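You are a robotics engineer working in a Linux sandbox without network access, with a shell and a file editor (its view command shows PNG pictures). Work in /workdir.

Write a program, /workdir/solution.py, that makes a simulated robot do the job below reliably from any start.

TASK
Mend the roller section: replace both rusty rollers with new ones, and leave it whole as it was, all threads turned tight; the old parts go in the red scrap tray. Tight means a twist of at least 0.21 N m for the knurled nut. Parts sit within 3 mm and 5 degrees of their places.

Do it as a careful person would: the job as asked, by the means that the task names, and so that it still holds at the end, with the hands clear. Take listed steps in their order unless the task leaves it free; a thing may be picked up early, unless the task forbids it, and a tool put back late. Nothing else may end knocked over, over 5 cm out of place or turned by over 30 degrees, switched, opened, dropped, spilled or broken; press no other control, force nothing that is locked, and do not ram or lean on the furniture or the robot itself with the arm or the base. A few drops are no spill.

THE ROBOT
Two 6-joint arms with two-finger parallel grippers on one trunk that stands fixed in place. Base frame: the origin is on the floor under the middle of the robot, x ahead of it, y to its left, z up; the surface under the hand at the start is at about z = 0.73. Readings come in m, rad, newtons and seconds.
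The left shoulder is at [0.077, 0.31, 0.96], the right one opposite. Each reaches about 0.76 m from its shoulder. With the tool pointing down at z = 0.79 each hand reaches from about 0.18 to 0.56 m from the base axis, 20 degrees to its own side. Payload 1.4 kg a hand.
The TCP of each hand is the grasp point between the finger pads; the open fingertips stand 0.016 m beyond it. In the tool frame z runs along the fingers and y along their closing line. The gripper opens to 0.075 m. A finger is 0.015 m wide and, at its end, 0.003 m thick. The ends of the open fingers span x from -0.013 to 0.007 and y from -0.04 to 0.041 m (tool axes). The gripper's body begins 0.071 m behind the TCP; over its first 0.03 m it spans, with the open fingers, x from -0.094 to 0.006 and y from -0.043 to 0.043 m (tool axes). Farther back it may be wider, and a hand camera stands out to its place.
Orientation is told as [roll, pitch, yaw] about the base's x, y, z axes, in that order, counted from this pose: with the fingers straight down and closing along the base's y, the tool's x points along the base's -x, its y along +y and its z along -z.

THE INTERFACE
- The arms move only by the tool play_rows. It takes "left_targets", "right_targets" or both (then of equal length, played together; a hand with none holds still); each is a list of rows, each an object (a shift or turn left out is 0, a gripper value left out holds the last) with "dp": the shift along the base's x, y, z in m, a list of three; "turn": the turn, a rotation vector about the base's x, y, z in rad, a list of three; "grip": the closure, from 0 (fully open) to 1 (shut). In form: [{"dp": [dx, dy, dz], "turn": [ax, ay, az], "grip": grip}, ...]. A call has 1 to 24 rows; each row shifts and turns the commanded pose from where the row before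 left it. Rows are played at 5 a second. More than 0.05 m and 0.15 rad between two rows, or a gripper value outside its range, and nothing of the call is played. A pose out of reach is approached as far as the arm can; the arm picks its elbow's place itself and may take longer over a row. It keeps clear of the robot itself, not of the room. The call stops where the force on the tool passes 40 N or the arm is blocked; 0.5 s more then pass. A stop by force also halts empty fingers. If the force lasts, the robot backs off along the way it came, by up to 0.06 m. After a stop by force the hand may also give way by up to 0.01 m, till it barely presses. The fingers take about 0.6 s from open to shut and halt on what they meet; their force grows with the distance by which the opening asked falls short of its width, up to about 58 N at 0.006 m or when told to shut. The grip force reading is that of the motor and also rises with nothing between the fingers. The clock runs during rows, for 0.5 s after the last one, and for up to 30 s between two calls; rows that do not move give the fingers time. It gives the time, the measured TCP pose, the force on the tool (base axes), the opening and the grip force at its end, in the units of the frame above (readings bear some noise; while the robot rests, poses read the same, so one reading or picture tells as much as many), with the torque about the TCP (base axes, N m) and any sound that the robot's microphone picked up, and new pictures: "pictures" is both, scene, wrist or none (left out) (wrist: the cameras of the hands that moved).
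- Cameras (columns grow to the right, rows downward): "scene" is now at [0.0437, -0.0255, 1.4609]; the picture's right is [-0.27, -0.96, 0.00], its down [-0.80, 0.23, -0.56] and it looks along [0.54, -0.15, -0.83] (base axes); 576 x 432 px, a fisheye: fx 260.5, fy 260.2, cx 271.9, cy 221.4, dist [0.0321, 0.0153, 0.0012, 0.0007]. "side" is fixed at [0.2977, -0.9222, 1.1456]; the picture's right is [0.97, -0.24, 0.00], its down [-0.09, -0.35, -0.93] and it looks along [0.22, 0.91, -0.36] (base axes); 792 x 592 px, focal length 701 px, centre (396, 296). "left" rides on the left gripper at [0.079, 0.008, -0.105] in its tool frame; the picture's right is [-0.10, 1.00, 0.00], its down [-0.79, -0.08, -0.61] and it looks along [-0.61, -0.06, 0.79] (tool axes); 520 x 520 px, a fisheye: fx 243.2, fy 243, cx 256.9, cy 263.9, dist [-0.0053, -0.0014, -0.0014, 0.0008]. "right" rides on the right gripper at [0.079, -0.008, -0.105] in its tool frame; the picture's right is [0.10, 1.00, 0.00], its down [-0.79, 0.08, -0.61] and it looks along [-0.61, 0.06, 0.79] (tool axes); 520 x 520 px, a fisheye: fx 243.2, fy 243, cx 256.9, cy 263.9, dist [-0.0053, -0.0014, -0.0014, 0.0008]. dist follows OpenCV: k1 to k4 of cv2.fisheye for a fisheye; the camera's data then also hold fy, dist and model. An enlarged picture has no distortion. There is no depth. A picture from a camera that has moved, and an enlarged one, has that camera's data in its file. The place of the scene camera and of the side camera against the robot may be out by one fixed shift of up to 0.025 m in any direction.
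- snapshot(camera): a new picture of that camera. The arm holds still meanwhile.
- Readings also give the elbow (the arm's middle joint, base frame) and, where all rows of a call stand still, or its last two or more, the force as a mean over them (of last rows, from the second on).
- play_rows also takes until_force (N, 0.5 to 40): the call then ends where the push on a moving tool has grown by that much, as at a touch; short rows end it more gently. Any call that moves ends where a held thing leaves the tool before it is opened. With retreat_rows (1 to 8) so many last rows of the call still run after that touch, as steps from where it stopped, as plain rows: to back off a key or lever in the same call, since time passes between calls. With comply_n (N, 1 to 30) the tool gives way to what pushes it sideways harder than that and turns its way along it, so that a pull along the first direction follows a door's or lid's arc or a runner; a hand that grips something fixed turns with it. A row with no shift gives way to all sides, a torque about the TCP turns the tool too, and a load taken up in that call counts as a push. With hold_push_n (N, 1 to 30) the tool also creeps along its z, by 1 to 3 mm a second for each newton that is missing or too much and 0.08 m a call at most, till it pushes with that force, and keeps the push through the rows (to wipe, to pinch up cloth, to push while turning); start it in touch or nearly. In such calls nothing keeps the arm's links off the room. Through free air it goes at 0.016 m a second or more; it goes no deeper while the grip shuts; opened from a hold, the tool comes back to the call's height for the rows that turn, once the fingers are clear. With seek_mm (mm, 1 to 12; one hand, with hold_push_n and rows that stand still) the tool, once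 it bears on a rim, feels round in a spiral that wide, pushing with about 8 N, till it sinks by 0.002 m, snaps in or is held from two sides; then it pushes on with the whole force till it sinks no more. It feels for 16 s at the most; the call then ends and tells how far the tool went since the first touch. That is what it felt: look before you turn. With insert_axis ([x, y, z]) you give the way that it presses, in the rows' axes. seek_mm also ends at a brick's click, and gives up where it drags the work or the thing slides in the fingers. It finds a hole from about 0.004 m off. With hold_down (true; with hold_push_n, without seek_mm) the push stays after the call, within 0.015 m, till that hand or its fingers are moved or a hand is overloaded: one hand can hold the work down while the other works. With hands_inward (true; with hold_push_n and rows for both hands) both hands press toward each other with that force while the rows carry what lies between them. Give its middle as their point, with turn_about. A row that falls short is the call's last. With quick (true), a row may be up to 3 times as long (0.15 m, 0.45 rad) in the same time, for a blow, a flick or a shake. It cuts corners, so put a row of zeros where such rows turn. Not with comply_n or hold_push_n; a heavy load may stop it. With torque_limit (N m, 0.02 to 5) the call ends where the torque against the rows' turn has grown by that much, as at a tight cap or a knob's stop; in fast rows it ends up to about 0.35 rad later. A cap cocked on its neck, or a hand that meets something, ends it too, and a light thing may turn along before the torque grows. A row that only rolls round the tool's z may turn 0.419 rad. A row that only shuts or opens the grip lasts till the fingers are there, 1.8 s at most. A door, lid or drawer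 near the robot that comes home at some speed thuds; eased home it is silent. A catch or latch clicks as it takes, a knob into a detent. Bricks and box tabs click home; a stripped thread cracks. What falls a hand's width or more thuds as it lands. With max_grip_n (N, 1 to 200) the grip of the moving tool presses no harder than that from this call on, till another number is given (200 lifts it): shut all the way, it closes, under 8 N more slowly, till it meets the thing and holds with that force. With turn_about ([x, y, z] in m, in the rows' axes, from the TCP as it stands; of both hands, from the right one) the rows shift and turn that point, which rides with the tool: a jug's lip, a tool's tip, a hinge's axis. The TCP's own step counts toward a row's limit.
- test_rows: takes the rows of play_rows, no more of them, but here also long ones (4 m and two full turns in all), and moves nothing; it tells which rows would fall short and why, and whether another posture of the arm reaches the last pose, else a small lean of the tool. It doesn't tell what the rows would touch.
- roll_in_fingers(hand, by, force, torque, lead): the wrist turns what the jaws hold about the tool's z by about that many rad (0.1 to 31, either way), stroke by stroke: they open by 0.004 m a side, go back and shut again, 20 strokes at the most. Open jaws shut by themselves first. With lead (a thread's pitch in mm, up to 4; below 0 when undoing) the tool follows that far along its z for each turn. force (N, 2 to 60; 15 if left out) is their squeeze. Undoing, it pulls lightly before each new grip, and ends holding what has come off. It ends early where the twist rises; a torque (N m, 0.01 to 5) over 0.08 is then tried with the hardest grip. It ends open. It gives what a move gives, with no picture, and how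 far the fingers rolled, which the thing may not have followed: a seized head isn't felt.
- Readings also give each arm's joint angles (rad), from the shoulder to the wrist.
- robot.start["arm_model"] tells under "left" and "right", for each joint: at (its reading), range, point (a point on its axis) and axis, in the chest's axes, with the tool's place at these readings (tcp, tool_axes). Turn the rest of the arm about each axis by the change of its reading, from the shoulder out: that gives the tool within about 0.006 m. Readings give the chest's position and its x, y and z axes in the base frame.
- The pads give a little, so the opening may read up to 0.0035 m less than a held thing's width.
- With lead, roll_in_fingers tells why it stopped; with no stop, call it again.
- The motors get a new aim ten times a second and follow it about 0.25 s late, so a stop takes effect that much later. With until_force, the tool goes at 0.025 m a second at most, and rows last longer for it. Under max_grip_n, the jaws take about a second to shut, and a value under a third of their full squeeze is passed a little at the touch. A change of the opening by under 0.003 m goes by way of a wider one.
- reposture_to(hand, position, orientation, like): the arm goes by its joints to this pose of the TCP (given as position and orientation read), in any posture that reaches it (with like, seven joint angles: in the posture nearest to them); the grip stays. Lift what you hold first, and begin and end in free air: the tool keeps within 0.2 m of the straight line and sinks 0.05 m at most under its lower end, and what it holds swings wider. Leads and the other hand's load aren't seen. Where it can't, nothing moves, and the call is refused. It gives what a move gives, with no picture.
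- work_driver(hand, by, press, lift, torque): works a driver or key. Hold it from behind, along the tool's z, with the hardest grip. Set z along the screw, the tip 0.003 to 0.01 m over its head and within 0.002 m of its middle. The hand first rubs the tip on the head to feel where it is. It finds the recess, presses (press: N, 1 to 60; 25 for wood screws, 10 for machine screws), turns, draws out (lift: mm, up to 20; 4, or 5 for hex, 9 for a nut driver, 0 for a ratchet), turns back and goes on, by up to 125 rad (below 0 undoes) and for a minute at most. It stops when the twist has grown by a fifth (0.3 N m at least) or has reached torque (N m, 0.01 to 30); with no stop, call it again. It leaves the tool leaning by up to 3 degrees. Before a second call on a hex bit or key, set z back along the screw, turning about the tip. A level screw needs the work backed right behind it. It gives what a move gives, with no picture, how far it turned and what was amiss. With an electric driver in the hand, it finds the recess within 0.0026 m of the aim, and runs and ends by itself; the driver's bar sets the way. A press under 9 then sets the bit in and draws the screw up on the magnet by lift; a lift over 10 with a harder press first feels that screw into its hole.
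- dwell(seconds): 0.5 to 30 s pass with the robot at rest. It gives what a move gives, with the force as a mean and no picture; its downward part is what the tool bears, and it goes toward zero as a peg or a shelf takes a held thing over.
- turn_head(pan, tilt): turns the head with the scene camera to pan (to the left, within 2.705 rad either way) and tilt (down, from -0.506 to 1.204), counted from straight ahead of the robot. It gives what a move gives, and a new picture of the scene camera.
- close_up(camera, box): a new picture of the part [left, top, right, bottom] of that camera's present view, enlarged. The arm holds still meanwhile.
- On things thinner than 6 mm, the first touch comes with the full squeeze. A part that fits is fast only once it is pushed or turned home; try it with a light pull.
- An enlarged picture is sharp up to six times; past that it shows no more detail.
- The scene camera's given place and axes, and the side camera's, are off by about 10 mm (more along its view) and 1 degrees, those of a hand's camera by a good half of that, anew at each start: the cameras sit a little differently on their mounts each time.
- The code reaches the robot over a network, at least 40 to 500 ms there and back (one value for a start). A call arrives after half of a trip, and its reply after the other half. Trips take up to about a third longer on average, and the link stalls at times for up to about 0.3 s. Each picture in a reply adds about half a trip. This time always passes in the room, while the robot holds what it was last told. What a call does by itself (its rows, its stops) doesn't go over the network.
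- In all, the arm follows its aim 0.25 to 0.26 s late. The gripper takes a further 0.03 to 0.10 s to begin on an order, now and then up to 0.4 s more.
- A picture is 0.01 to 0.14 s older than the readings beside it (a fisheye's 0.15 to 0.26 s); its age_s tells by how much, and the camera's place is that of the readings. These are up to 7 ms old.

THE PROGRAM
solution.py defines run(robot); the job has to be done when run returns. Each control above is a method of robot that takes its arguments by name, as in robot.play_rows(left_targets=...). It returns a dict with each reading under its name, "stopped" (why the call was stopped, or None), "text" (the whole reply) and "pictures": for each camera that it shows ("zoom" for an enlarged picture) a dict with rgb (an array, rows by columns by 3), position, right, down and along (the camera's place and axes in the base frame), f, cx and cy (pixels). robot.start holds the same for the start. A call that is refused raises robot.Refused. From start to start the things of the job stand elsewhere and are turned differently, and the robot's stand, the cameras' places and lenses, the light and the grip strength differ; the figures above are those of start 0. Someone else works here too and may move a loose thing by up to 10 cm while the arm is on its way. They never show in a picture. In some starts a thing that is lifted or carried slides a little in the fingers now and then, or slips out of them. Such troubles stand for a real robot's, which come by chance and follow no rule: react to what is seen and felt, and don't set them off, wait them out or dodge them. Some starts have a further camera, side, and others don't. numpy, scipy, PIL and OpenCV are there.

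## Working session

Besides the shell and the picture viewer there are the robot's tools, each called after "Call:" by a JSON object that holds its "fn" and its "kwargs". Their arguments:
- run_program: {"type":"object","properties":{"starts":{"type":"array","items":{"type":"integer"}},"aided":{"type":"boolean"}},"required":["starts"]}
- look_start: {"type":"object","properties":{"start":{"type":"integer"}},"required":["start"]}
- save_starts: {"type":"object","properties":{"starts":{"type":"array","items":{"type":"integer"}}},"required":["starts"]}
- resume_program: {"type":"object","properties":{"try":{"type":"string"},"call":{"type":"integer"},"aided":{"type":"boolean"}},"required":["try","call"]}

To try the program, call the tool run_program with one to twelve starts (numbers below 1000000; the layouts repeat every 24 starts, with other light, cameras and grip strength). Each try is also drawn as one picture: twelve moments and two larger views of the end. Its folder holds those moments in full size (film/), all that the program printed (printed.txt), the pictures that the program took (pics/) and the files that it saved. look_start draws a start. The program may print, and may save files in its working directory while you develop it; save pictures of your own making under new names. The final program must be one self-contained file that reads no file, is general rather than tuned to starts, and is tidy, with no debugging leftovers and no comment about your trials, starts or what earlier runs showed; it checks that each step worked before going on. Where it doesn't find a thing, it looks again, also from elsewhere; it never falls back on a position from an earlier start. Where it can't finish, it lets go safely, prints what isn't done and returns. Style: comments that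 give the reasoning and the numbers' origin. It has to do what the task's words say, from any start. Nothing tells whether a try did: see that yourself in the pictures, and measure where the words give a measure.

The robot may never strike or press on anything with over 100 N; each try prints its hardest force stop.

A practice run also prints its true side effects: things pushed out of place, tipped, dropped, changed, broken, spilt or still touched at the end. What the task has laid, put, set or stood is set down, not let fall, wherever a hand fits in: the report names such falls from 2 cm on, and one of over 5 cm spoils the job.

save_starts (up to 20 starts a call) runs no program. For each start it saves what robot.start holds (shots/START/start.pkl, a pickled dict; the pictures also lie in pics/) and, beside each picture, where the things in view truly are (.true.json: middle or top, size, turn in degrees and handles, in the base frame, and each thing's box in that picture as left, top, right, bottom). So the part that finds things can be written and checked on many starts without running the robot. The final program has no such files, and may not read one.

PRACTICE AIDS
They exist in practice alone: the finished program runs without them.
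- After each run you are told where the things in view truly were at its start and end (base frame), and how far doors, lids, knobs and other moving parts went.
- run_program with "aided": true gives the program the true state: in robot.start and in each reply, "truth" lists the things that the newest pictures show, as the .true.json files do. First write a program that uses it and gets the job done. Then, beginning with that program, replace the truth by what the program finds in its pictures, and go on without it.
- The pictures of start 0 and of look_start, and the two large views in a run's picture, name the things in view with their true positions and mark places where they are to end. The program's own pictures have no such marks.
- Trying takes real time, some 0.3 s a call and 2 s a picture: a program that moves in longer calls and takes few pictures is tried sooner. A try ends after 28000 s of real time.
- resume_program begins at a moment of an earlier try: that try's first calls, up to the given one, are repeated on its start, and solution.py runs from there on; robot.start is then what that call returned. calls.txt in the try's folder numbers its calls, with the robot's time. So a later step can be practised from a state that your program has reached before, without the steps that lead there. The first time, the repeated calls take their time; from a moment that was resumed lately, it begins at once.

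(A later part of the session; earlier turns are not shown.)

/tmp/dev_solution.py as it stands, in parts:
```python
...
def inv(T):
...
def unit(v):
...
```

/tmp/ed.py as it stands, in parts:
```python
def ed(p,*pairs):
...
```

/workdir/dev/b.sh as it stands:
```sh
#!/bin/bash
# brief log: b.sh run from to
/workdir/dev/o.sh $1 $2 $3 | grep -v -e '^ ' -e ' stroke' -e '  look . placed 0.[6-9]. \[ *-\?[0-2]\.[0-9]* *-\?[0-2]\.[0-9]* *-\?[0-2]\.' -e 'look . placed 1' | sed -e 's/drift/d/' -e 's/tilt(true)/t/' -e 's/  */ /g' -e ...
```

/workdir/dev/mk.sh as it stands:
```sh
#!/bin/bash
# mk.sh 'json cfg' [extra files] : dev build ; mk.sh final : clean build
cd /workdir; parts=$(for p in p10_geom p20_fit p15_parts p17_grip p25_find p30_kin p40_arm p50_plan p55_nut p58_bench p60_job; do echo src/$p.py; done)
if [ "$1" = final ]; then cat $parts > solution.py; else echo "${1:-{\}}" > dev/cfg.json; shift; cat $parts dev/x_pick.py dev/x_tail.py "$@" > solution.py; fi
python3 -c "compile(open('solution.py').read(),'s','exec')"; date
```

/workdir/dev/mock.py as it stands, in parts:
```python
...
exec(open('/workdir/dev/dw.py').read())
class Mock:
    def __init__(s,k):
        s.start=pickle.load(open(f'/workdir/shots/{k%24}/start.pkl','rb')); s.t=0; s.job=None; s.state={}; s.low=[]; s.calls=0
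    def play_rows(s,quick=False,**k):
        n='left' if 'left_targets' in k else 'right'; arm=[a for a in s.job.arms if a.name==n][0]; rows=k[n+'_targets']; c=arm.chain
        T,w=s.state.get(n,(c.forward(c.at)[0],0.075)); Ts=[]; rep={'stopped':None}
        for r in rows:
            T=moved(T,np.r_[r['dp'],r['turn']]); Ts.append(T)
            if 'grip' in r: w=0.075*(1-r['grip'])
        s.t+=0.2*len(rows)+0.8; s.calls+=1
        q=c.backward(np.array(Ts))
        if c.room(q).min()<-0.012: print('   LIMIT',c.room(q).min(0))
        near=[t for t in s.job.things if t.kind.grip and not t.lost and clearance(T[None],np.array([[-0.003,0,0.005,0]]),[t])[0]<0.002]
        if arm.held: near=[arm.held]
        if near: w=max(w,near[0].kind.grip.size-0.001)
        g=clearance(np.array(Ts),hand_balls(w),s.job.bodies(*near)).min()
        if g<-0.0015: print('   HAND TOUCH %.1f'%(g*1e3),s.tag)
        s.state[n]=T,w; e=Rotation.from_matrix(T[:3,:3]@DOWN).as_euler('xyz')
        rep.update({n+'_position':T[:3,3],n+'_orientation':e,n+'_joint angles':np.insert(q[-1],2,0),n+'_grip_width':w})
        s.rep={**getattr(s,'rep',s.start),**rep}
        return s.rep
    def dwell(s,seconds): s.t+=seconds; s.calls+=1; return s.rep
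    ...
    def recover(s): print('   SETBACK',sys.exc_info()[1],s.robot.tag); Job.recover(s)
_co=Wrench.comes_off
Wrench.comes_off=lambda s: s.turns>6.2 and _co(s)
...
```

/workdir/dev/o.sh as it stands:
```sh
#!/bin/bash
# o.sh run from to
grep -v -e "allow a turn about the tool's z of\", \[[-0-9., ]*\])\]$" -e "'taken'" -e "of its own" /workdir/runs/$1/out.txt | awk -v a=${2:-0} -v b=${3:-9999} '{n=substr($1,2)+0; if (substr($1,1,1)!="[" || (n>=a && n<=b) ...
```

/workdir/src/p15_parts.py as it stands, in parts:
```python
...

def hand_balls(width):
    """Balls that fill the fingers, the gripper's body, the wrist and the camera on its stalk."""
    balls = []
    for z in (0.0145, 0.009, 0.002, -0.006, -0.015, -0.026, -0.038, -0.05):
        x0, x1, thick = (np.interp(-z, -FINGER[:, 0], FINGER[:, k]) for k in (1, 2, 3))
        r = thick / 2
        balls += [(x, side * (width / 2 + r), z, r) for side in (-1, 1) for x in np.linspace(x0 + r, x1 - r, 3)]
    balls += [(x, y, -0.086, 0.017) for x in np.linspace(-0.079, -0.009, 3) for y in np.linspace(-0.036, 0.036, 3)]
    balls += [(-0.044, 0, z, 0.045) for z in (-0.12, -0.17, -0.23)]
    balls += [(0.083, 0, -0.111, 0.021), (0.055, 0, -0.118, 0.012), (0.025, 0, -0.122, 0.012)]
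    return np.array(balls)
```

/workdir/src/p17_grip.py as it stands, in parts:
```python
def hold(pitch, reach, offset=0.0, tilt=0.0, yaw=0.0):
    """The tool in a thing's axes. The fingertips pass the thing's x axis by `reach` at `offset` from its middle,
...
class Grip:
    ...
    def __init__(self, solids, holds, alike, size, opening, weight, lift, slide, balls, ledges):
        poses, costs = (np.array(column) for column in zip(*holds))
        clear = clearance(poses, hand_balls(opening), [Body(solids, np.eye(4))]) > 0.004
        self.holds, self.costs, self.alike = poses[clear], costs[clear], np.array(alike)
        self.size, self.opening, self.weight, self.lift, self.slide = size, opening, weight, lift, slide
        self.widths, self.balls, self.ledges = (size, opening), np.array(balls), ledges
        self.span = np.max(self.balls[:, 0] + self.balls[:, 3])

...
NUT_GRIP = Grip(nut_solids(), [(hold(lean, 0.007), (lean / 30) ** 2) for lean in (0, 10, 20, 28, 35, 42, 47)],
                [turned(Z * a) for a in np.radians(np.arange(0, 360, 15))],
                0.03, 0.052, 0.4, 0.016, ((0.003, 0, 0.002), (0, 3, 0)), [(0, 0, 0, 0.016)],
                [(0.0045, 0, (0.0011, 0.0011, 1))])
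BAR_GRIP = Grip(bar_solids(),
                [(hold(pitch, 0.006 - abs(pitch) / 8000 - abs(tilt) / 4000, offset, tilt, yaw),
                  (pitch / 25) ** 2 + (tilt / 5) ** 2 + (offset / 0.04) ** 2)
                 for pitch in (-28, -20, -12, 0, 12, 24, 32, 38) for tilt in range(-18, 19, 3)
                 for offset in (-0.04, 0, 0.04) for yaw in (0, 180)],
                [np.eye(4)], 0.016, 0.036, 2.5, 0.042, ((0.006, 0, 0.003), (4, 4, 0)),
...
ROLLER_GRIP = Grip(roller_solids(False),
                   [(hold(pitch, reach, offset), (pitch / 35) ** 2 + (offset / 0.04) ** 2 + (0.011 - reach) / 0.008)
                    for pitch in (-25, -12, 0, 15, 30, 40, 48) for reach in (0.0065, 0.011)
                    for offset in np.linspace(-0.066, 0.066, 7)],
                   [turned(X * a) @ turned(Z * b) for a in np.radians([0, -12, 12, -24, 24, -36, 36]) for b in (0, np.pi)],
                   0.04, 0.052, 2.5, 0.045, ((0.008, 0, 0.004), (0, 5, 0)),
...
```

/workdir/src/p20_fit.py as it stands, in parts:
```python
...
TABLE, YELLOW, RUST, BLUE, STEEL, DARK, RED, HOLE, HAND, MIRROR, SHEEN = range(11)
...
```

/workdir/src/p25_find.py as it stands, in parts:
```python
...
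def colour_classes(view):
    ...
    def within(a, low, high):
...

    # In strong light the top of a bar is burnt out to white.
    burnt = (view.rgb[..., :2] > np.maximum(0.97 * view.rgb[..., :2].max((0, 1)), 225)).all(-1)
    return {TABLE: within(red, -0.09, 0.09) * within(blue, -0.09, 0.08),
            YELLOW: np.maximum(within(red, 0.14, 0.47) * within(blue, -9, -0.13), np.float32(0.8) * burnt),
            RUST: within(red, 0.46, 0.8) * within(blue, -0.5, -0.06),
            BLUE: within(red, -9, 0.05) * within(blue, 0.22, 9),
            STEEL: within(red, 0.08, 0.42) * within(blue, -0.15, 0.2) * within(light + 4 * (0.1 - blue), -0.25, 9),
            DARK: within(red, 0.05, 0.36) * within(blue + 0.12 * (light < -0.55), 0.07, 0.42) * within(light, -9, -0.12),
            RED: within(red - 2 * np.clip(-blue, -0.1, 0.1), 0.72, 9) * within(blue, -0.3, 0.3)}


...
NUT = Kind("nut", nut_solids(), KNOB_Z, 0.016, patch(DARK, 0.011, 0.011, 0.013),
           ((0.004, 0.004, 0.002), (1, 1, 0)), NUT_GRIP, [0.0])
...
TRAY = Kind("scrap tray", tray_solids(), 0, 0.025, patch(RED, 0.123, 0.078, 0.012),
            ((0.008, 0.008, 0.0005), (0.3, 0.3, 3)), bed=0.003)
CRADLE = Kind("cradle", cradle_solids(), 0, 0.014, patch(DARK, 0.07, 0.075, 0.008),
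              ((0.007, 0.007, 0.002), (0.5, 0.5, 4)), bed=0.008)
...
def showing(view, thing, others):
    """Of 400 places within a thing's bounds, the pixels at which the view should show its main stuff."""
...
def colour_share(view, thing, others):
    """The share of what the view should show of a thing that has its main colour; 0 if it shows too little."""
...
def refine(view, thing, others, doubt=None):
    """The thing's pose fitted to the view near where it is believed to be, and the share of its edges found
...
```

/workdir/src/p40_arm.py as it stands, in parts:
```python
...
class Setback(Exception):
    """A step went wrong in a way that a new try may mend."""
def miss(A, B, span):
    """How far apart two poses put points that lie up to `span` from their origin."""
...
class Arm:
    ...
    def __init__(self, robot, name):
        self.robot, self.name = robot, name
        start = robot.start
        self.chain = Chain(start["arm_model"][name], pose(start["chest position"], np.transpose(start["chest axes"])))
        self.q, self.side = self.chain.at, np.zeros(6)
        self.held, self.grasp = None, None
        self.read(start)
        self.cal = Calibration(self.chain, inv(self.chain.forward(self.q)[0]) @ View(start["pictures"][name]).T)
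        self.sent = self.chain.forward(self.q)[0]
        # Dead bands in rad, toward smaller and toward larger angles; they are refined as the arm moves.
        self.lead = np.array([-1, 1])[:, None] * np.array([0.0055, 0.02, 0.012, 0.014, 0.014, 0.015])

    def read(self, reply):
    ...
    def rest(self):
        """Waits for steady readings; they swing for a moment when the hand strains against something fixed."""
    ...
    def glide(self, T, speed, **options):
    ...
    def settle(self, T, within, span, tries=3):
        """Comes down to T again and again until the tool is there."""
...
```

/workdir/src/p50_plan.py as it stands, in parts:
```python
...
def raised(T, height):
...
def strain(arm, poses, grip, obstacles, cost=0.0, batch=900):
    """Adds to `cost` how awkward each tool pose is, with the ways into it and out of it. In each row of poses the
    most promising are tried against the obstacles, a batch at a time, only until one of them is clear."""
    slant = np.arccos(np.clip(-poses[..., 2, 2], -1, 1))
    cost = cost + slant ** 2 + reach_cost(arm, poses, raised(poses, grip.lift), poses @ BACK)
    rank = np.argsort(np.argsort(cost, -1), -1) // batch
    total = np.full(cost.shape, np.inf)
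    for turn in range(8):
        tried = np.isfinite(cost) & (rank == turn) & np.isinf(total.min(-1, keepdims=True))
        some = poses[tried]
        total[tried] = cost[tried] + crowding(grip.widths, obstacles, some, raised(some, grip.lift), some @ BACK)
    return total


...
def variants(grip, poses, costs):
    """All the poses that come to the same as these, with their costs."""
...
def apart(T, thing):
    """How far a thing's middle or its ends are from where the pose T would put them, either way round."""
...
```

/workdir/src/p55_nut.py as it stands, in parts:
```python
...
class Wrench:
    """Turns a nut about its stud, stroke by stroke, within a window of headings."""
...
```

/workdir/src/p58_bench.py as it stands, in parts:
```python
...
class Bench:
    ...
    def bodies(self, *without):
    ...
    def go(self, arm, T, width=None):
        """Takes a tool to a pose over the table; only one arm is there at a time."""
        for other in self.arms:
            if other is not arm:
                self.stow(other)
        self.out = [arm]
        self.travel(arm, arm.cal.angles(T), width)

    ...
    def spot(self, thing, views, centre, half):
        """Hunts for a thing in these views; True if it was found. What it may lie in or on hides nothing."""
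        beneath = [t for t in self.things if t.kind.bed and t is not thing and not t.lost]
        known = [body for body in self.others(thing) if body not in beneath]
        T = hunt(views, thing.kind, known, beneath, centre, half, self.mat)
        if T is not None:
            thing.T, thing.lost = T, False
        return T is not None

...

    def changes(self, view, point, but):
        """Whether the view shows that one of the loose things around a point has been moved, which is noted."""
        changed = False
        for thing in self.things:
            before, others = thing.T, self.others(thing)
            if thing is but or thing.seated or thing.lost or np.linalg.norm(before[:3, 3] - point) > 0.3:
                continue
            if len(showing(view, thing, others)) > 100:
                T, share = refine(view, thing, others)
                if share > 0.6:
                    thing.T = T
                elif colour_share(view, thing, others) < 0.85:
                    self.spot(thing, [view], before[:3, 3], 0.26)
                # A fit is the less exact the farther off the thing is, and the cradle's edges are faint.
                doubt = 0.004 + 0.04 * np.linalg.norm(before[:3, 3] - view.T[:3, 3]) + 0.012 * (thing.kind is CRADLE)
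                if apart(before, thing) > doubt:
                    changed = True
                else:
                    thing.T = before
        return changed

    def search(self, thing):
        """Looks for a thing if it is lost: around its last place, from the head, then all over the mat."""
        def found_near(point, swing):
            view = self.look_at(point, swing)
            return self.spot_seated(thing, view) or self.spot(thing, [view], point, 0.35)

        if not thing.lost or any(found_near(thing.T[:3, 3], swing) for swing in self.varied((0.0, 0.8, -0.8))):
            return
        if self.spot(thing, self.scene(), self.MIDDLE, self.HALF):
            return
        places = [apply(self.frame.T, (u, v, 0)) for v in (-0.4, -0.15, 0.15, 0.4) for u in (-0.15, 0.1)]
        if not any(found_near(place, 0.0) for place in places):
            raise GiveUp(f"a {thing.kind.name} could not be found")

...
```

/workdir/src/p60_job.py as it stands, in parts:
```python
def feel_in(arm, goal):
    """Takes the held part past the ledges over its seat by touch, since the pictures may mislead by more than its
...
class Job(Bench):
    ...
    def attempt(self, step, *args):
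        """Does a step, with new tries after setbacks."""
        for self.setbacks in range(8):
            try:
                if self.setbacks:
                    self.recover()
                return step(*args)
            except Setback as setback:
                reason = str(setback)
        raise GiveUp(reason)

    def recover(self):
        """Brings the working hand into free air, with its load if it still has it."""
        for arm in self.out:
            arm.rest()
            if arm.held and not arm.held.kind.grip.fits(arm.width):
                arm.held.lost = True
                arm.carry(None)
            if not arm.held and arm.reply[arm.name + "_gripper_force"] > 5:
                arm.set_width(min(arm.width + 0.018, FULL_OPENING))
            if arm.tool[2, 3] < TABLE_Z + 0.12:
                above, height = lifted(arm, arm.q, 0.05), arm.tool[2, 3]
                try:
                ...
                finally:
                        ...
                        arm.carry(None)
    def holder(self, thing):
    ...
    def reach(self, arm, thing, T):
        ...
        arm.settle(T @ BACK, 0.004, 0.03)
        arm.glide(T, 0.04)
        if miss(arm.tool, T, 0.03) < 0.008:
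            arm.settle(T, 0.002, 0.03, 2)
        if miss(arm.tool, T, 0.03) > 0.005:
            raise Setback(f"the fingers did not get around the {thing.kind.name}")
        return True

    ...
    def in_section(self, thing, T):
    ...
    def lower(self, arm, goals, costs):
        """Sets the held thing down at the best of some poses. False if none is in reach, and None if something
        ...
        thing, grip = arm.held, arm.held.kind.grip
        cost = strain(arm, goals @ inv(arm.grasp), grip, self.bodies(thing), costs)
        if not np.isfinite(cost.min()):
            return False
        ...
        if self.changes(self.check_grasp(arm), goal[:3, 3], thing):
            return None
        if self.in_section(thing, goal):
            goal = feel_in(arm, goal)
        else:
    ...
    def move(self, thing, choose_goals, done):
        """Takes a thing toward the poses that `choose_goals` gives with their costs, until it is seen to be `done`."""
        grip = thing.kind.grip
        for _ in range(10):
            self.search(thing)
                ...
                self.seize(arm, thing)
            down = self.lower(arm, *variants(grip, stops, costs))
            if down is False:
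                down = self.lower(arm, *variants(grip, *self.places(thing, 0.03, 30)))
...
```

```bash
cd /workdir && cat dev/ed.py && cat > /tmp/e.py <<'E'
exec(open('/workdir/dev/ed.py').read())
ed('src/p25_find.py',
"""            DARK: within(red, 0.05, 0.36) * within(blue + 0.12 * (light < -0.55), 0.07, 0.42) * within(light, -9, -0.12),
""",
"""            DARK: within(red, 0.05, 0.36) * within(blue - np.clip(0.3 * light, -0.12, 0), 0.1, 0.45)
            * within(light, -9, -0.08),
""")
ed('src/p15_parts.py',
("def hand_balls(width):","    balls += [(x, y, -0.086"),
'''def hand_balls(width):
    """Balls that fill the fingers, the gripper's body, the wrist and the camera on its stalk. A finger counts as
    the whole wedge from its tip to its carriage, whose far corner is at x = -0.092, z = -0.068."""
    balls = []
    for z in (0.0145, 0.009, 0.002, -0.006, -0.015, -0.026, -0.038, -0.05, -0.062):
        x0, x1, r = -0.0085 + 0.99 * (z - 0.016), 0.005 - 0.03 * (z - 0.016), 0.00155 - 0.135 * (z - 0.016)
        balls += [(x, side * (width / 2 + r), z, r) for side in (-1, 1) for x in np.linspace(x0 + r, x1 - r, 4)]
''')
ed('src/p17_grip.py',"self.widths, self.balls, self.ledges = (size, opening),","self.widths, self.balls, self.ledges = (size + 0.004, opening),")
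ed('src/p40_arm.py',"        self.held, self.grasp = None, None\n","        self.held, self.grasp, self.shunned = None, None, []\n")
ed('src/p50_plan.py',
'''    most promising are tried against the obstacles, a batch at a time, only until one of them is clear."""
''','''    most promising are tried against the obstacles, a batch at a time, only until one of them is clear. Poses
    like one in which the hand has failed before cost more, so that a new try goes another way."""
    for T in arm.shunned:
        cost = cost + 5 * np.exp(-(((poses - T) * (2, 2, 2, 50)) ** 2).sum((-2, -1)))
''')
ed('src/p58_bench.py',
("    def changes(self, view, point, but):","    def search(self, thing):"),
'''    def changes(self, view, point, but):
        """Whether the view shows that one of the loose things around a point has been moved, which is noted.
        Things that are half hidden or seen at under 25 degrees are too easily mistaken, and are left as they are."""
        changed = False
        for thing in self.things:
            before, others, sight = thing.T, self.others(thing), thing.T[:3, 3] - view.T[:3, 3]
            if thing is but or thing.seated or thing.lost or np.linalg.norm(before[:3, 3] - point) > 0.25:
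                continue
            if unit(sight)[2] < -0.42 and len(showing(view, thing, others)) > 150:
                T, share = refine(view, thing, others)
                if share > 0.7:
                    thing.T = T
                elif not share and colour_share(view, thing, others) < (0.85 if thing.kind is TRAY else 0.35):
                    self.spot(thing, [view], before[:3, 3], 0.26)
                # A fit is the less exact the farther off the thing is, and the cradle's edges are faint.
                doubt = 0.004 + 0.05 * np.linalg.norm(sight) + 0.012 * (thing.kind is CRADLE)
                if apart(before, thing) > doubt and np.linalg.norm(thing.T[:3, 3] - before[:3, 3]) < 0.14:
                    changed = True
                else:
                    thing.T = before
        return changed

''',
"beneath = [t for t in self.things if t.kind.bed and t is not thing and not t.lost]",
"beneath = [t for t in self.things if t.kind.bed and t is not thing and not t.lost\n                   and (t.kind, thing.kind) != (CRADLE, NUT)]")
ed('src/p60_job.py',
"""        arm.glide(T, 0.04)
        if miss(arm.tool, T, 0.03) < 0.008:
            arm.settle(T, 0.002, 0.03, 2)
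        if miss(arm.tool, T, 0.03) > 0.005:
            raise Setback(f"the fingers did not get around the {thing.kind.name}")
""","""        arm.aim = T
        arm.glide(T, 0.04)
        if miss(arm.tool, T, 0.03) < 0.008:
            arm.settle(T, 0.002, 0.03, 2)
        if miss(arm.tool, T, 0.03) > 0.005:
            raise Setback(f"the fingers did not get around the {thing.kind.name}")
""",
"""        for arm in self.out:
            arm.rest()
""","""        for arm in self.out:
            if arm.aim is not None:
                arm.shunned.append(arm.aim)
            arm.aim = None
            arm.rest()
""",
"        cost = strain(arm, goals @ inv(arm.grasp), grip, self.bodies(thing), costs)\n",
"        # Fingertips that only just touch the table do no harm, so the poses are tried 3 mm higher.\n        cost = strain(arm, raised(goals, 0.003) @ inv(arm.grasp), grip, self.bodies(thing), costs)\n",
"""            return None
        if self.in_section(thing, goal):""","""            return None
        arm.aim = goal @ inv(arm.grasp)
        if self.in_section(thing, goal):""",
"""            except Setback as setback:
""","""            except (Setback, self.robot.Refused) as setback:
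""",
"""            down = self.lower(arm, *variants(grip, stops, costs))
            if down is False:""","""            # After three setbacks, a thing still in the hand is put on the mat, to be taken with another hold.
            down = (arm is not stuck) and self.lower(arm, *variants(grip, stops, costs))
            stuck = None
            if down is False:""",
"""        grip = thing.kind.grip
        for _ in range(10):""","""        grip, stuck = thing.kind.grip, self.setbacks % 3 == 0 < self.setbacks and self.holder(thing)
        for _ in range(10):""")
ed('src/p40_arm.py',"        self.held, self.grasp, self.shunned = None, None, []\n","        self.held, self.grasp, self.aim, self.shunned = None, None, None, []\n")
ed('src/p58_bench.py',"        self.out = [arm]\n","        self.out, arm.aim = [arm], None\n")
E
python3 /tmp/e.py; python3 - <<'E'
exec(open('/workdir/dev/dw.py').read())
print(len(NUT_GRIP.holds),len(BAR_GRIP.holds),len(ROLLER_GRIP.holds))
E
sed -i 's/^class Mock:/class Mock:\n    class Refused(Exception): pass/' dev/mock.py; python3 - <<'E'
s=open('/workdir/dev/mock.py').read()
s=s.replace("_co=Wrench.comes_off","def feel_in(arm,goal): return goal\n_co=Wrench.comes_off")
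open('/workdir/dev/mock.py','w').write(s)
E
(python3 dev/mock.py 0 1 2 3 4 5 6 7 8 9 10 11 > /tmp/m1.txt 2>&1 &) ; python3 dev/mock.py 12 13 14 15 16 17 18 19 20 21 22 23 > /tmp/m2.txt 2>&1; sleep 20; cut -c1-420 /tmp/m1.txt /tmp/m2.txt
```

```text
def ed(p,*pairs):
    p='/workdir/'+p; s=open(p).read()
    for a,b in zip(pairs[::2],pairs[1::2]):
        if isinstance(a,tuple):
            i=s.index(a[0]); j=s.index(a[1],i) if a[1] else len(s); s=s[:i]+b+s[j:]
        else:
            assert s.count(a)==1,(p,s.count(a),a[:60]); s=s.replace(a,b)
    open(p,'w').write(s)
7 624 89
Still running in the background as job /tmp/bash_jobs.1000/fd5d07322962 (pid 6983).
```

```bash
sleep 100; cut -c1-400 /tmp/m1.txt /tmp/m2.txt
```

```text
0 robot 1253s calls 392 pics 58 cpu 73s  turn[r lean0 win230] turn[r lean35 win120] bar[r off-5 p12 t0](-181,87,-90) bar[r off-11 p32 t-6](-23,-202,0) rus[r off-4 p15 t0]{0,27,9} rus[r off18 p15 t12]{13,-27,0} new[l off-27 p15 t0] new[l off-4 p15 t0] bar[r off-11 p32 t-6] bar[r off-5 p12 t0] turn[r lean35 win120] turn[r lean0 win230]
1 robot 979s calls 323 pics 58 cpu 108s  turn[r lean0 win240] turn[r lean10 win230] bar[r off-1 p-12 t0](-173,16,-90) bar[r off-5 p12 t0](142,-36,-90) rus[r off-4 p15 t0]{-0,27,9} rus[r off-3 p0 t0]{-0,-40,0} new[r off5 p-30 t0] new[l off-3 p0 t0] bar[r off-5 p12 t0] bar[r off-1 p-12 t0] turn[r lean10 win230] turn[r lean0 win240]
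2 robot 1162s calls 349 pics 58 cpu 97s  turn[r lean0 win240] turn[r lean28 win130] bar[r off-5 p12 t0](-170,24,90) bar[r off-8 p24 t-3](-26,-212,-0) rus[r off-4 p15 t0]{-0,27,9} rus[r off18 p15 t12]{13,-27,-0} new[l off4 p-15 t0] new[l off-3 p0 t0] bar[r off-8 p24 t-3] bar[r off-5 p12 t0] turn[r lean28 win130] turn[r lean0 win240]
3 robot 1252s calls 388 pics 58 cpu 70s  turn[r lean0 win230] turn[r lean35 win120] bar[r off-5 p12 t0](-168,100,-90) bar[r off0 p12 t6](-207,-320,90) rus[r off-4 p15 t0]{0,27,9} rus[r off18 p15 t12]{13,-27,0} new[r off-29 p30 t12] new[l off-47 p0 t0] bar[r off0 p12 t6] bar[r off-5 p12 t0] turn[r lean35 win120] turn[r lean0 win230]
4 robot 1301s calls 392 pics 58 cpu 113s  turn[r lean10 win230] turn[r lean35 win80] bar[r off-5 p12 t0](-152,-8,90) bar[r off-0 p12 t15](-204,-126,-90) rus[r off-4 p15 t0]{0,26,9} rus[r off-5 p15 t12]{0,-40,-0} new[r off26 p-15 t0] new[l off-26 p15 t0] bar[r off-0 p12 t15] bar[r off-5 p12 t-0] turn[r lean35 win80] turn[r lean10 win230]
5 robot 1202s calls 388 pics 58 cpu 71s  turn[r lean0 win240] turn[r lean28 win140] bar[r off-1 p-12 t0](-207,3,-90) bar[r off0 p12 t3](-154,-63,-90) rus[r off-4 p15 t0]{0,27,9} rus[r off18 p15 t12]{13,-27,-0} new[r off-49 p15 t0] new[l off4 p-15 t0] bar[r off0 p12 t3] bar[r off-1 p-12 t-0] turn[r lean28 win140] turn[r lean0 win240]
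6 robot 1098s calls 337 pics 58 cpu 80s  turn[r lean0 win240] turn[r lean20 win160] bar[r off-1 p-12 t0](-157,21,-90) bar[r off-8 p24 t0](-209,61,90) rus[r off-4 p15 t0]{0,27,9} rus[r off-3 p0 t12]{0,-40,0} new[r off5 p-30 t0] new[l off-47 p0 t0] bar[r off-8 p24 t-0] bar[r off-1 p-12 t-0] turn[r lean20 win160] turn[r lean0 win240]
7 robot 1093s calls 367 pics 58 cpu 144s  turn[r lean0 win240] turn[r lean20 win190] bar[r off-5 p12 t0](-172,11,90) bar[r off-5 p12 t0](-2,-213,-0) rus[r off-4 p15 t0]{0,-27,-9} rus[r off-3 p0 t12]{0,40,-0} new[l off3 p0 t0] new[l off-3 p0 t0] bar[r off-5 p12 t-0] bar[r off-1 p-12 t-0] turn[r lean20 win190] turn[r lean0 win240]
12 robot 1211s calls 368 pics 58 cpu 95s  turn[l lean0 win230] turn[l lean28 win110] bar[l off5 p-12 t0](-144,0,-90) bar[l off10 p-32 t0](-196,-39,-90) rus[r off-4 p15 t0]{0,27,9} rus[r off-25 p0 t24]{-0,-40,0} new[l off-4 p15 t0] new[l off-3 p0 t0] bar[l off10 p-32 t0] bar[l off5 p-12 t-0] turn[l lean28 win110] turn[l lean0 win230]
13 robot 1182s calls 351 pics 58 cpu 89s  turn[r lean0 win240] turn[r lean28 win130] bar[r off-3 p0 t0](-209,-160,-90) bar[r off-8 p24 t-3](53,-213,0) rus[r off-4 p15 t0]{0,27,9} rus[r off18 p15 t12]{13,-27,0} new[r off-4 p15 t0] new[l off-3 p0 t0] bar[r off-8 p24 t-3] bar[r off-3 p-0 t-0] turn[r lean28 win130] turn[r lean0 win240]
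14 robot 964s calls 320 pics 58 cpu 90s  turn[r lean0 win240] turn[r lean10 win230] bar[r off-1 p-12 t0](-173,-18,90) bar[r off-5 p12 t0](143,-110,90) rus[r off-4 p15 t0]{-0,27,9} rus[r off-3 p0 t12]{-0,-40,-0} new[r off-3 p0 t0] new[l off-3 p0 t0] bar[r off-5 p12 t-0] bar[r off-1 p-12 t0] turn[r lean10 win230] turn[r lean0 win240]
15 robot 1171s calls 351 pics 58 cpu 83s  turn[r lean0 win240] turn[r lean28 win130] bar[r off-5 p12 t0](-170,11,-90) bar[r off-8 p24 t-3](-26,-212,0) rus[r off-4 p15 t0]{-0,27,9} rus[r off18 p15 t12]{13,-27,0} new[r off25 p-0 t12] new[l off3 p0 t0] bar[r off-8 p24 t-3] bar[r off-5 p12 t-0] turn[r lean28 win130] turn[r lean0 win240]
16 robot 1277s calls 375 pics 58 cpu 91s  turn[r lean10 win230] turn[r lean35 win100] bar[r off-5 p12 t0](-167,37,-90) bar[r off-12 p38 t-6](3,-213,0) rus[r off-4 p15 t0]{-0,27,9} rus[r off17 p15 t24]{13,-27,0} new[l off-47 p0 t0] new[l off-3 p0 t0] bar[r off-12 p38 t-6] bar[r off-5 p12 t-0] turn[r lean35 win100] turn[r lean10 win230]
17 robot 1080s calls 366 pics 58 cpu 74s  turn[r lean0 win240] turn[r lean20 win190] bar[r off-1 p-12 t0](-170,19,90) bar[r off-5 p12 t0](-26,-204,-0) rus[r off-4 p15 t0]{-0,27,9} rus[r off-3 p0 t12]{0,-40,0} new[l off-27 p15 t0] new[l off-3 p0 t0] bar[r off-5 p12 t0] bar[r off-1 p-12 t0] turn[r lean20 win190] turn[r lean0 win240]
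18 robot 1271s calls 372 pics 58 cpu 78s  turn[r lean10 win230] turn[r lean35 win100] bar[r off-5 p12 t0](-141,-2,90) bar[r off-12 p38 t-6](-23,-212,-0) rus[r off-4 p15 t0]{0,27,9} rus[r off17 p15 t24]{0,-40,0} new[l off-5 p30 t0] new[l off3 p0 t0] bar[r off-12 p38 t-6] bar[r off-5 p12 t-0] turn[r lean35 win100] turn[r lean10 win230]
19 robot 978s calls 322 pics 58 cpu 115s  turn[r lean0 win240] turn[r lean10 win230] bar[r off-1 p-12 t0](-173,6,90) bar[r off-5 p12 t0](142,-73,-90) rus[r off-4 p15 t0]{0,27,9} rus[r off-3 p0 t12]{0,-40,0} new[r off-71 p15 t12] new[l off-3 p0 t0] bar[r off-5 p12 t0] bar[r off-1 p-12 t0] turn[r lean10 win230] turn[r lean0 win240]
20 robot 1097s calls 367 pics 58 cpu 74s  turn[r lean0 win240] turn[r lean20 win190] bar[r off-1 p-12 t0](-209,-112,-90) bar[r off-5 p12 t0](14,-204,0) rus[r off-4 p15 t0]{-0,27,9} rus[r off-3 p0 t12]{-0,-40,-0} new[r off3 p0 t0] new[l off-26 p15 t-12] bar[r off-5 p12 t-0] bar[r off-1 p-12 t-0] turn[r lean20 win190] turn[r lean0 win240]
```

```bash
sleep 270; cut -c1-400 /tmp/m1.txt | tail -n +9; tail -n +10 /tmp/m2.txt | cut -c1-500; pgrep -f mock.py; cd /workdir; dev/mk.sh '{}'
```

```text
8 robot 975s calls 324 pics 58 cpu 105s  turn[r lean0 win240] turn[r lean10 win230] bar[r off-1 p-12 t0](-160,19,-90) bar[r off-5 p12 t0](142,-73,-90) rus[r off-4 p15 t0]{-0,27,9} rus[r off-3 p0 t12]{0,-40,0} new[r off-40 p-15 t0] new[l off-3 p0 t0] bar[r off-5 p12 t0] bar[r off-1 p-12 t-0] turn[r lean10 win230] turn[r lean0 win240]
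9 robot 1213s calls 366 pics 58 cpu 92s  turn[l lean0 win230] turn[l lean28 win110] bar[l off5 p-12 t0](-144,0,-90) bar[l off10 p-32 t0](-197,-39,90) rus[r off-4 p15 t0]{-0,27,9} rus[r off-25 p0 t24]{13,-27,9} new[l off4 p-15 t0] new[l off-3 p0 t0] bar[l off10 p-32 t-0] bar[l off5 p-12 t-0] turn[l lean28 win110] turn[l lean0 win230]
10 robot 957s calls 319 pics 58 cpu 79s  turn[l lean0 win240] turn[l lean10 win230] bar[l off1 p12 t0](-208,-110,-90) bar[l off5 p-12 t0](24,456,-15) rus[l off15 p30 t0]{-0,27,-9} rus[l off41 p0 t0]{-13,-39,-0} new[l off-3 p0 t0] new[l off-19 p0 t0] bar[l off5 p-12 t0] bar[l off1 p12 t0] turn[l lean10 win230] turn[l lean0 win240]
11 robot 1097s calls 339 pics 58 cpu 35s  turn[r lean0 win240] turn[r lean20 win160] bar[r off-5 p12 t0](-144,-5,-90) bar[r off-8 p24 t0](-196,8,90) rus[r off-4 p15 t0]{-0,27,9} rus[r off-3 p0 t12]{-0,-40,0} new[r off3 p0 t0] new[l off-3 p0 t0] bar[r off-8 p24 t0] bar[r off-1 p-12 t0] turn[r lean20 win160] turn[r lean0 win240]
   HAND TOUCH -1.9 put the rusty rollers in the tray
21 robot 1103s calls 344 pics 58 cpu 75s  turn[l lean0 win230] turn[l lean20 win150] bar[l off5 p-12 t0](-204,-7,-90) bar[l off8 p-24 t0](-148,-7,-90) rus[r off-53 p48 t12]{0,-27,9} rus[r off-53 p48 t12]{-13,27,9} new[l off-3 p0 t0] new[l off19 p0 t0] bar[l off8 p-24 t-0] bar[l off5 p-12 t-0] turn[l lean20 win150] turn[l lean0 win230]
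22 robot 1284s calls 375 pics 58 cpu 80s  turn[r lean10 win230] turn[r lean35 win100] bar[r off-5 p12 t0](-167,11,-90) bar[r off-12 p38 t-6](-23,-212,-0) rus[r off-4 p15 t0]{0,27,9} rus[r off17 p15 t24]{13,-27,-0} new[l off26 p-15 t0] new[l off-3 p0 t0] bar[r off-12 p38 t-6] bar[r off-5 p12 t-0] turn[r lean35 win100] turn[r lean10 win230]
23 robot 1110s calls 340 pics 58 cpu 85s  turn[r lean0 win240] turn[r lean20 win160] bar[r off-1 p-12 t0](-170,21,90) bar[r off-8 p24 t0](-13,-202,-0) rus[r off-4 p15 t0]{-0,27,9} rus[r off-3 p0 t12]{-0,-40,-0} new[l off-17 p-30 t0] new[l off3 p0 t0] bar[r off-8 p24 t-0] bar[r off-1 p-12 t-0] turn[r lean20 win160] turn[r lean0 win240]
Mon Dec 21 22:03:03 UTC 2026
```

Call:
{"fn": "run_program", "kwargs": {"starts": [1,10], "aided": true}}

```text
start 1: the program ran to its end; ended at 714 s after 269 calls; force stops 0; side effects: none; picture: runs/022_start1/film.png
truly, at the start (base frame, m): steel roller middle [0.324, 0.208, 0.758], turned -98.0 degrees; steel roller middle [0.395, -0.155, 0.774], turned -90.0 degrees; steel roller middle [0.518, 0.042, 0.75], turned 126.0 degrees; steel roller middle [0.395, -0.295, 0.774], turned -90.0 degrees; guide bar middle [0.302, -0.19, 0.789], turned -90.0 degrees; guide bar middle [0.488, -0.19, 0.789], turned -90.0 degrees; knurled nut middle [0.302, -0.19, 0.808], turned -90.0 degrees; knurled nut middle [0.488, -0.19, 0.808], turned -90.0 degrees; rusty roller middle [0.395, -0.085, 0.774], turned -90.0 degrees; rusty roller middle [0.395, -0.225, 0.774], turned -90.0 degrees; red scrap tray top [0.365, -0.525, 0.733], turned -90.0 degrees; roller cradle middle [0.319, 0.172, 0.74], turned -98.0 degrees; scrap tray middle [0.365, -0.525, 0.752], turned -90.0 degrees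; leaflet middle [0.707, -0.303, 0.863], turned -87.0 degrees
truly, at the end (base frame, m): steel roller middle [0.324, 0.207, 0.758], turned -98.0 degrees; steel roller middle [0.395, -0.155, 0.774], turned -90.0 degrees; steel roller middle [0.398, -0.225, 0.774], turned 90.0 degrees; steel roller middle [0.395, -0.295, 0.774], turned -90.0 degrees; guide bar middle [0.247, -0.165, 0.739], turned -90.0 degrees; guide bar middle [0.539, -0.246, 0.739], turned -90.0 degrees; knurled nut middle [0.243, -0.386, 0.74], turned 178.0 degrees; knurled nut middle [0.413, -0.394, 0.74], turned 3.0 degrees; rusty roller middle [0.362, -0.562, 0.754], turned -90.0 degrees; rusty roller middle [0.362, -0.496, 0.754], turned -82.0 degrees; red scrap tray top [0.365, -0.525, 0.733], turned -90.0 degrees; roller cradle middle [0.319, 0.172, 0.74], turned -98.0 degrees; scrap tray middle [0.365, -0.525, 0.752], turned -90.0 degrees
truly, parts that move: brown mailer right front ear turns from 90 (shut) to 0 (open) degrees: -0 at the start, -0 to -0 on the way, -0 at the end; brown mailer right outer wall turns from 90 (shut) to 0 (open) degrees: 0 at the start, 0 to 0 on the way, 0 at the end; brown mailer front wall turns from 90 (shut) to 0 (open) degrees: 0 at the start, 0 to 0 on the way, 0 at the end; brown mailer right inner wall turns from 90 (shut) to 0 (open) degrees: 0 at the start, 0 to 0 on the way, 0 at the end; brown mailer right wall top turns from 90 (shut) to 0 (open) degrees: 0 at the start, 0 to 0 on the way, 0 at the end
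GIVEUP fit the new rollers the left arm fell short

start 10: the program ran to its end; ended at 1258 s after 484 calls; force stops 0; side effects: none; picture: runs/022_start10/film.png
truly, at the start (base frame, m): steel roller middle [0.455, 0.591, 0.75], turned -139.0 degrees; steel roller middle [0.424, 0.417, 0.774], turned -45.0 degrees; steel roller middle [0.266, 0.354, 0.75], turned -127.0 degrees; steel roller middle [0.523, 0.318, 0.774], turned -45.0 degrees; guide bar middle [0.383, 0.327, 0.789], turned -45.0 degrees; guide bar middle [0.515, 0.458, 0.789], turned -45.0 degrees; knurled nut middle [0.383, 0.327, 0.808], turned -45.0 degrees; knurled nut middle [0.515, 0.458, 0.808], turned -45.0 degrees; rusty roller middle [0.375, 0.467, 0.774], turned -45.0 degrees; rusty roller middle [0.474, 0.368, 0.774], turned -45.0 degrees; red scrap tray top [0.665, 0.134, 0.733], turned -45.0 degrees; roller cradle middle [0.202, 0.598, 0.74], turned -45.0 degrees; leaflet middle [0.685, 0.598, 0.863], turned -39.0 degrees
truly, at the end (base frame, m): steel roller middle [0.475, 0.369, 0.774], turned 135.0 degrees; steel roller middle [0.424, 0.417, 0.774], turned -45.0 degrees; steel roller middle [0.376, 0.468, 0.774], turned -45.0 degrees; steel roller middle [0.523, 0.318, 0.774], turned -45.0 degrees; guide bar middle [0.383, 0.327, 0.789], turned -45.0 degrees; guide bar middle [0.515, 0.458, 0.789], turned -45.0 degrees; knurled nut middle [0.383, 0.327, 0.808], turned 8.0 degrees; knurled nut middle [0.515, 0.458, 0.808], turned 31.0 degrees; rusty roller middle [0.645, 0.153, 0.754], turned 144.0 degrees; rusty roller middle [0.692, 0.103, 0.754], turned -45.0 degrees; red scrap tray top [0.665, 0.134, 0.733], turned -45.0 degrees; roller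 cradle middle [0.202, 0.598, 0.74], turned -45.0 degrees
```

```bash
cd /workdir; grep -e STEP -e SETBACK -e GIVEUP -e CHANGE runs/022_start10/out.txt | cut -c1-110 | tail -n +8;  W=170 dev/b.sh 022_start1 222 270
```

```text
[26 95] STEP 7 take_off nut cpu 30
[82 259] STEP 8 take_off nut cpu 35
[133 411] STEP 9 park bar cpu 39
[151 454] STEP 10 park bar cpu 46
[158 475] SETBACK stopped in row 11 (left hand): the held thing left the tool; the commanded pose is now the
[183 532] STEP 11 scrap rusty roller cpu 55
[206 593] STEP 12 scrap rusty roller cpu 67
[231 658] STEP 13 seat new roller cpu 73
[258 728] STEP 14 seat new roller cpu 80
[279 772] STEP 15 seat bar cpu 83
[304 826] STEP 16 seat bar cpu 86
[307 834] SETBACK the bar is not where it was
[330 885] STEP 17 screw_on nut cpu 93
[405 1061] STEP 18 screw_on nut cpu 97
[482 1249] STEP 19 stow cpu 101
[482 1249] STEP 20 stow cpu 101
222 lower True [3. -35. 43.2 0.1 0.8] F [-1.7, -1.2, 2.2]
225 locate new roller 59/47/55/51/5/48 [1.2 -34.9 44.6 -0.2 0.2] moved [-1.8 0.2 1.5 0. 0.6 -0.3] err [-1.8 0.1 0.6] yaw -0.2 t 1.0
225 STEP 14 seat new roller cpu 65
225 plan new roller[l off3 p0 t-24]
230 locate new roller 64/61/6/66 [-69.4 401.8 22.9 -6.6 0.1] moved [-2.7 0.6 2.9 0.1 0.6 2.2] err [1.6 3.8 -5.1] yaw 1.4 t 0.0
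232 SETBACK the fingers did not get around the new roller
234 plan new roller[l off47 p-0 t-24]
236 locate new roller 69 [-67.8 401.8 22.2 -5.8 -1. ] moved [1.6 -0. -0.7 -0.2 -1.1 0.7] err [3.2 3.8 -5.8] yaw 2.2 t 0.0
237 SETBACK the fingers did not get around the new roller
239 plan new roller[l off-19 p-0 t-24]
241 locate new roller 59/58/6/3/5/61 [-69.8 402. 23.9 -6.9 1.1] moved [-2.1 0.2 1.7 0.4 2.1 -1.1] err [1.2 5. -4.1] yaw 1.1 t 0.0
242 SETBACK the fingers did not get around the new roller
244 plan new roller[l off7 p-30 t-24]
245 ! [('left hand out of reach, approached as far as the arm can', "row 15 (row 15: the arm would meet the robot's body; short by 0.012 m and 0.035 rad)")]
245 SETBACK the left arm fell short
249 plan new roller[l off7 p-30 t-24]
250 ! [('left hand out of reach, approached as far as the arm can', "row 12 (row 12: the arm would meet the robot's body; short by 0.004 m and 0.0 rad)")]
250 SETBACK the left arm fell short
254 plan new roller[l off7 p-30 t-24]
256 ! [('left hand out of reach, approached as far as the arm can', "row 15 (row 15: the arm would meet the robot's body; short by 0.004 m and 0.0 rad)")]
256 SETBACK the left arm fell short
261 plan new roller[l off7 p-30 t-24]
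263 ! [('left hand out of reach, approached as far as the arm can', "row 16 (row 16: the arm would meet the robot's body; short by 0.004 m and 0.017 rad)")]
263 SETBACK the left arm fell short
267 plan new roller[l off7 p-30 t-24]
269 ! [('left hand out of reach, approached as far as the arm can', "row 16 (row 16: the arm would meet the robot's body; short by 0.004 m and 0.017 rad)")]
269 SETBACK the left arm fell short
269 GIVEUP fit the new rollers the left arm fell short
```

```bash
cd /workdir && for r in runs/021_* runs/022_*; do echo $r $(stat -c '%w | %y' $r/out.txt | cut -c12-19,47-58) $(tail -1 $r/out.txt | cut -c1-12); done; ls runs/022_start1; nproc; W=170 dev/b.sh 022_start10 151 183
```

```text
runs/021_start0 21:24:2821 21:34:32. [178 574] GI
runs/021_start1 21:24:2821 21:36:34. [243 686] GI
runs/021_start10 21:24:2821 21:37:51. [260 800] GI
runs/021_start4 21:24:2821 21:37:44. [207 745] GI
runs/022_start1 22:03:4721 22:15:28. [269 714] GI
runs/022_start10 22:03:4821 22:27:28. [484 1258] D
calls.pkl
calls.txt
check.pkl
film
film.png
mat.pkl
out.txt
pics
printed.txt
solution.py
states.pkl
2
151 locate bar 59/86/47/21/30/86 [-173.8 -66.4 8.6 -75.3 0.1] moved [-2.9 0.8 2.4 0. 0.7 -0.3] err [-0.9 0.4 -0.4] yaw 89.7 t 0.0
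151 STEP 10 park bar cpu 46
151 plan bar[l off5 p-12 t0]
156 reach True [-0.1 0.1 1. 0.3 -0.4 0.2]
158 ! stopped in row 11 (left hand): the held thing left the tool; the commanded pose is now the measured one [('stopped in row 11 (left hand)', 'the held thing left 
158 SETBACK stopped in row 11 (left hand): the held thing left the tool; the commanded pose is now the
163 SEARCH bar
166 look l placed 0.55 [0.3 -0.2 0.2 -0. -0.1 -0. ]
166 found [93.3 0.2 58.8 -90. 0.1] err [0.3 0.6 -0.2] yaw -90.0 t 0.0
166 plan bar[l off11 p-38 t-0]
169 locate bar 78 [93.3 1.9 59. 89.9 0.1] moved [-1.2 1.2 0.1 0. 0. -0.1] err [0.4 2.3 -0. ] yaw 89.9 t 0.0
170 reach True [-0.1 -0.8 1.2 -0.1 -0.1 0.2]
174 grasp bar 97 w 15.7 [91.3 2.9 96.7 89.8 0.4] slid [-0.1 0.2 0.1 0.3 0. -0.1] err [1.1 1.9 0.7] yaw 89.8 t 1.0
177 grasp bar 89 w 15.7 [-212.7 -215.3 49.8 89.9 0.5] slid [0.3 -0.1 -0. 0.3 0.1 -0.2] err [-0.2 -0. 0.8] yaw 89.9 t 1.0
180 lower True [-211.6 -215.9 8.9 -89.9 -0.1] F [-2.3, 1.3, 8.0]
183 locate bar 83 [-210.7 -218.1 9.9 -89.9 -0.1] moved [2.2 -0.9 1. 0. 0. 0. ] err [-0.3 -2.1 0.9] yaw -89.9 t 0.0
183 STEP 11 scrap rusty roller cpu 55
```

```bash
cd /workdir && for r in runs/021_* runs/022_*; do echo $r $(stat -c '%y' $r/film.png $r/calls.txt $r/film $r/pics| cut -c12-19); done; uptime
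```

```text
runs/021_start0 00:00:00 00:00:00 21:35:05 21:33:59
runs/021_start1 00:00:00 00:00:00 21:37:01 21:35:28
runs/021_start10 00:00:00 00:00:00 21:38:24 21:37:45
runs/021_start4 00:00:00 00:00:00 21:38:14 21:34:53
runs/022_start1 00:00:00 00:00:00 22:16:04 22:14:42
runs/022_start10 00:00:00 00:00:00 22:28:32 22:27:19
 22:56:50 up  6:36,  0 users,  load average: 0.00, 0.00, 0.05
```

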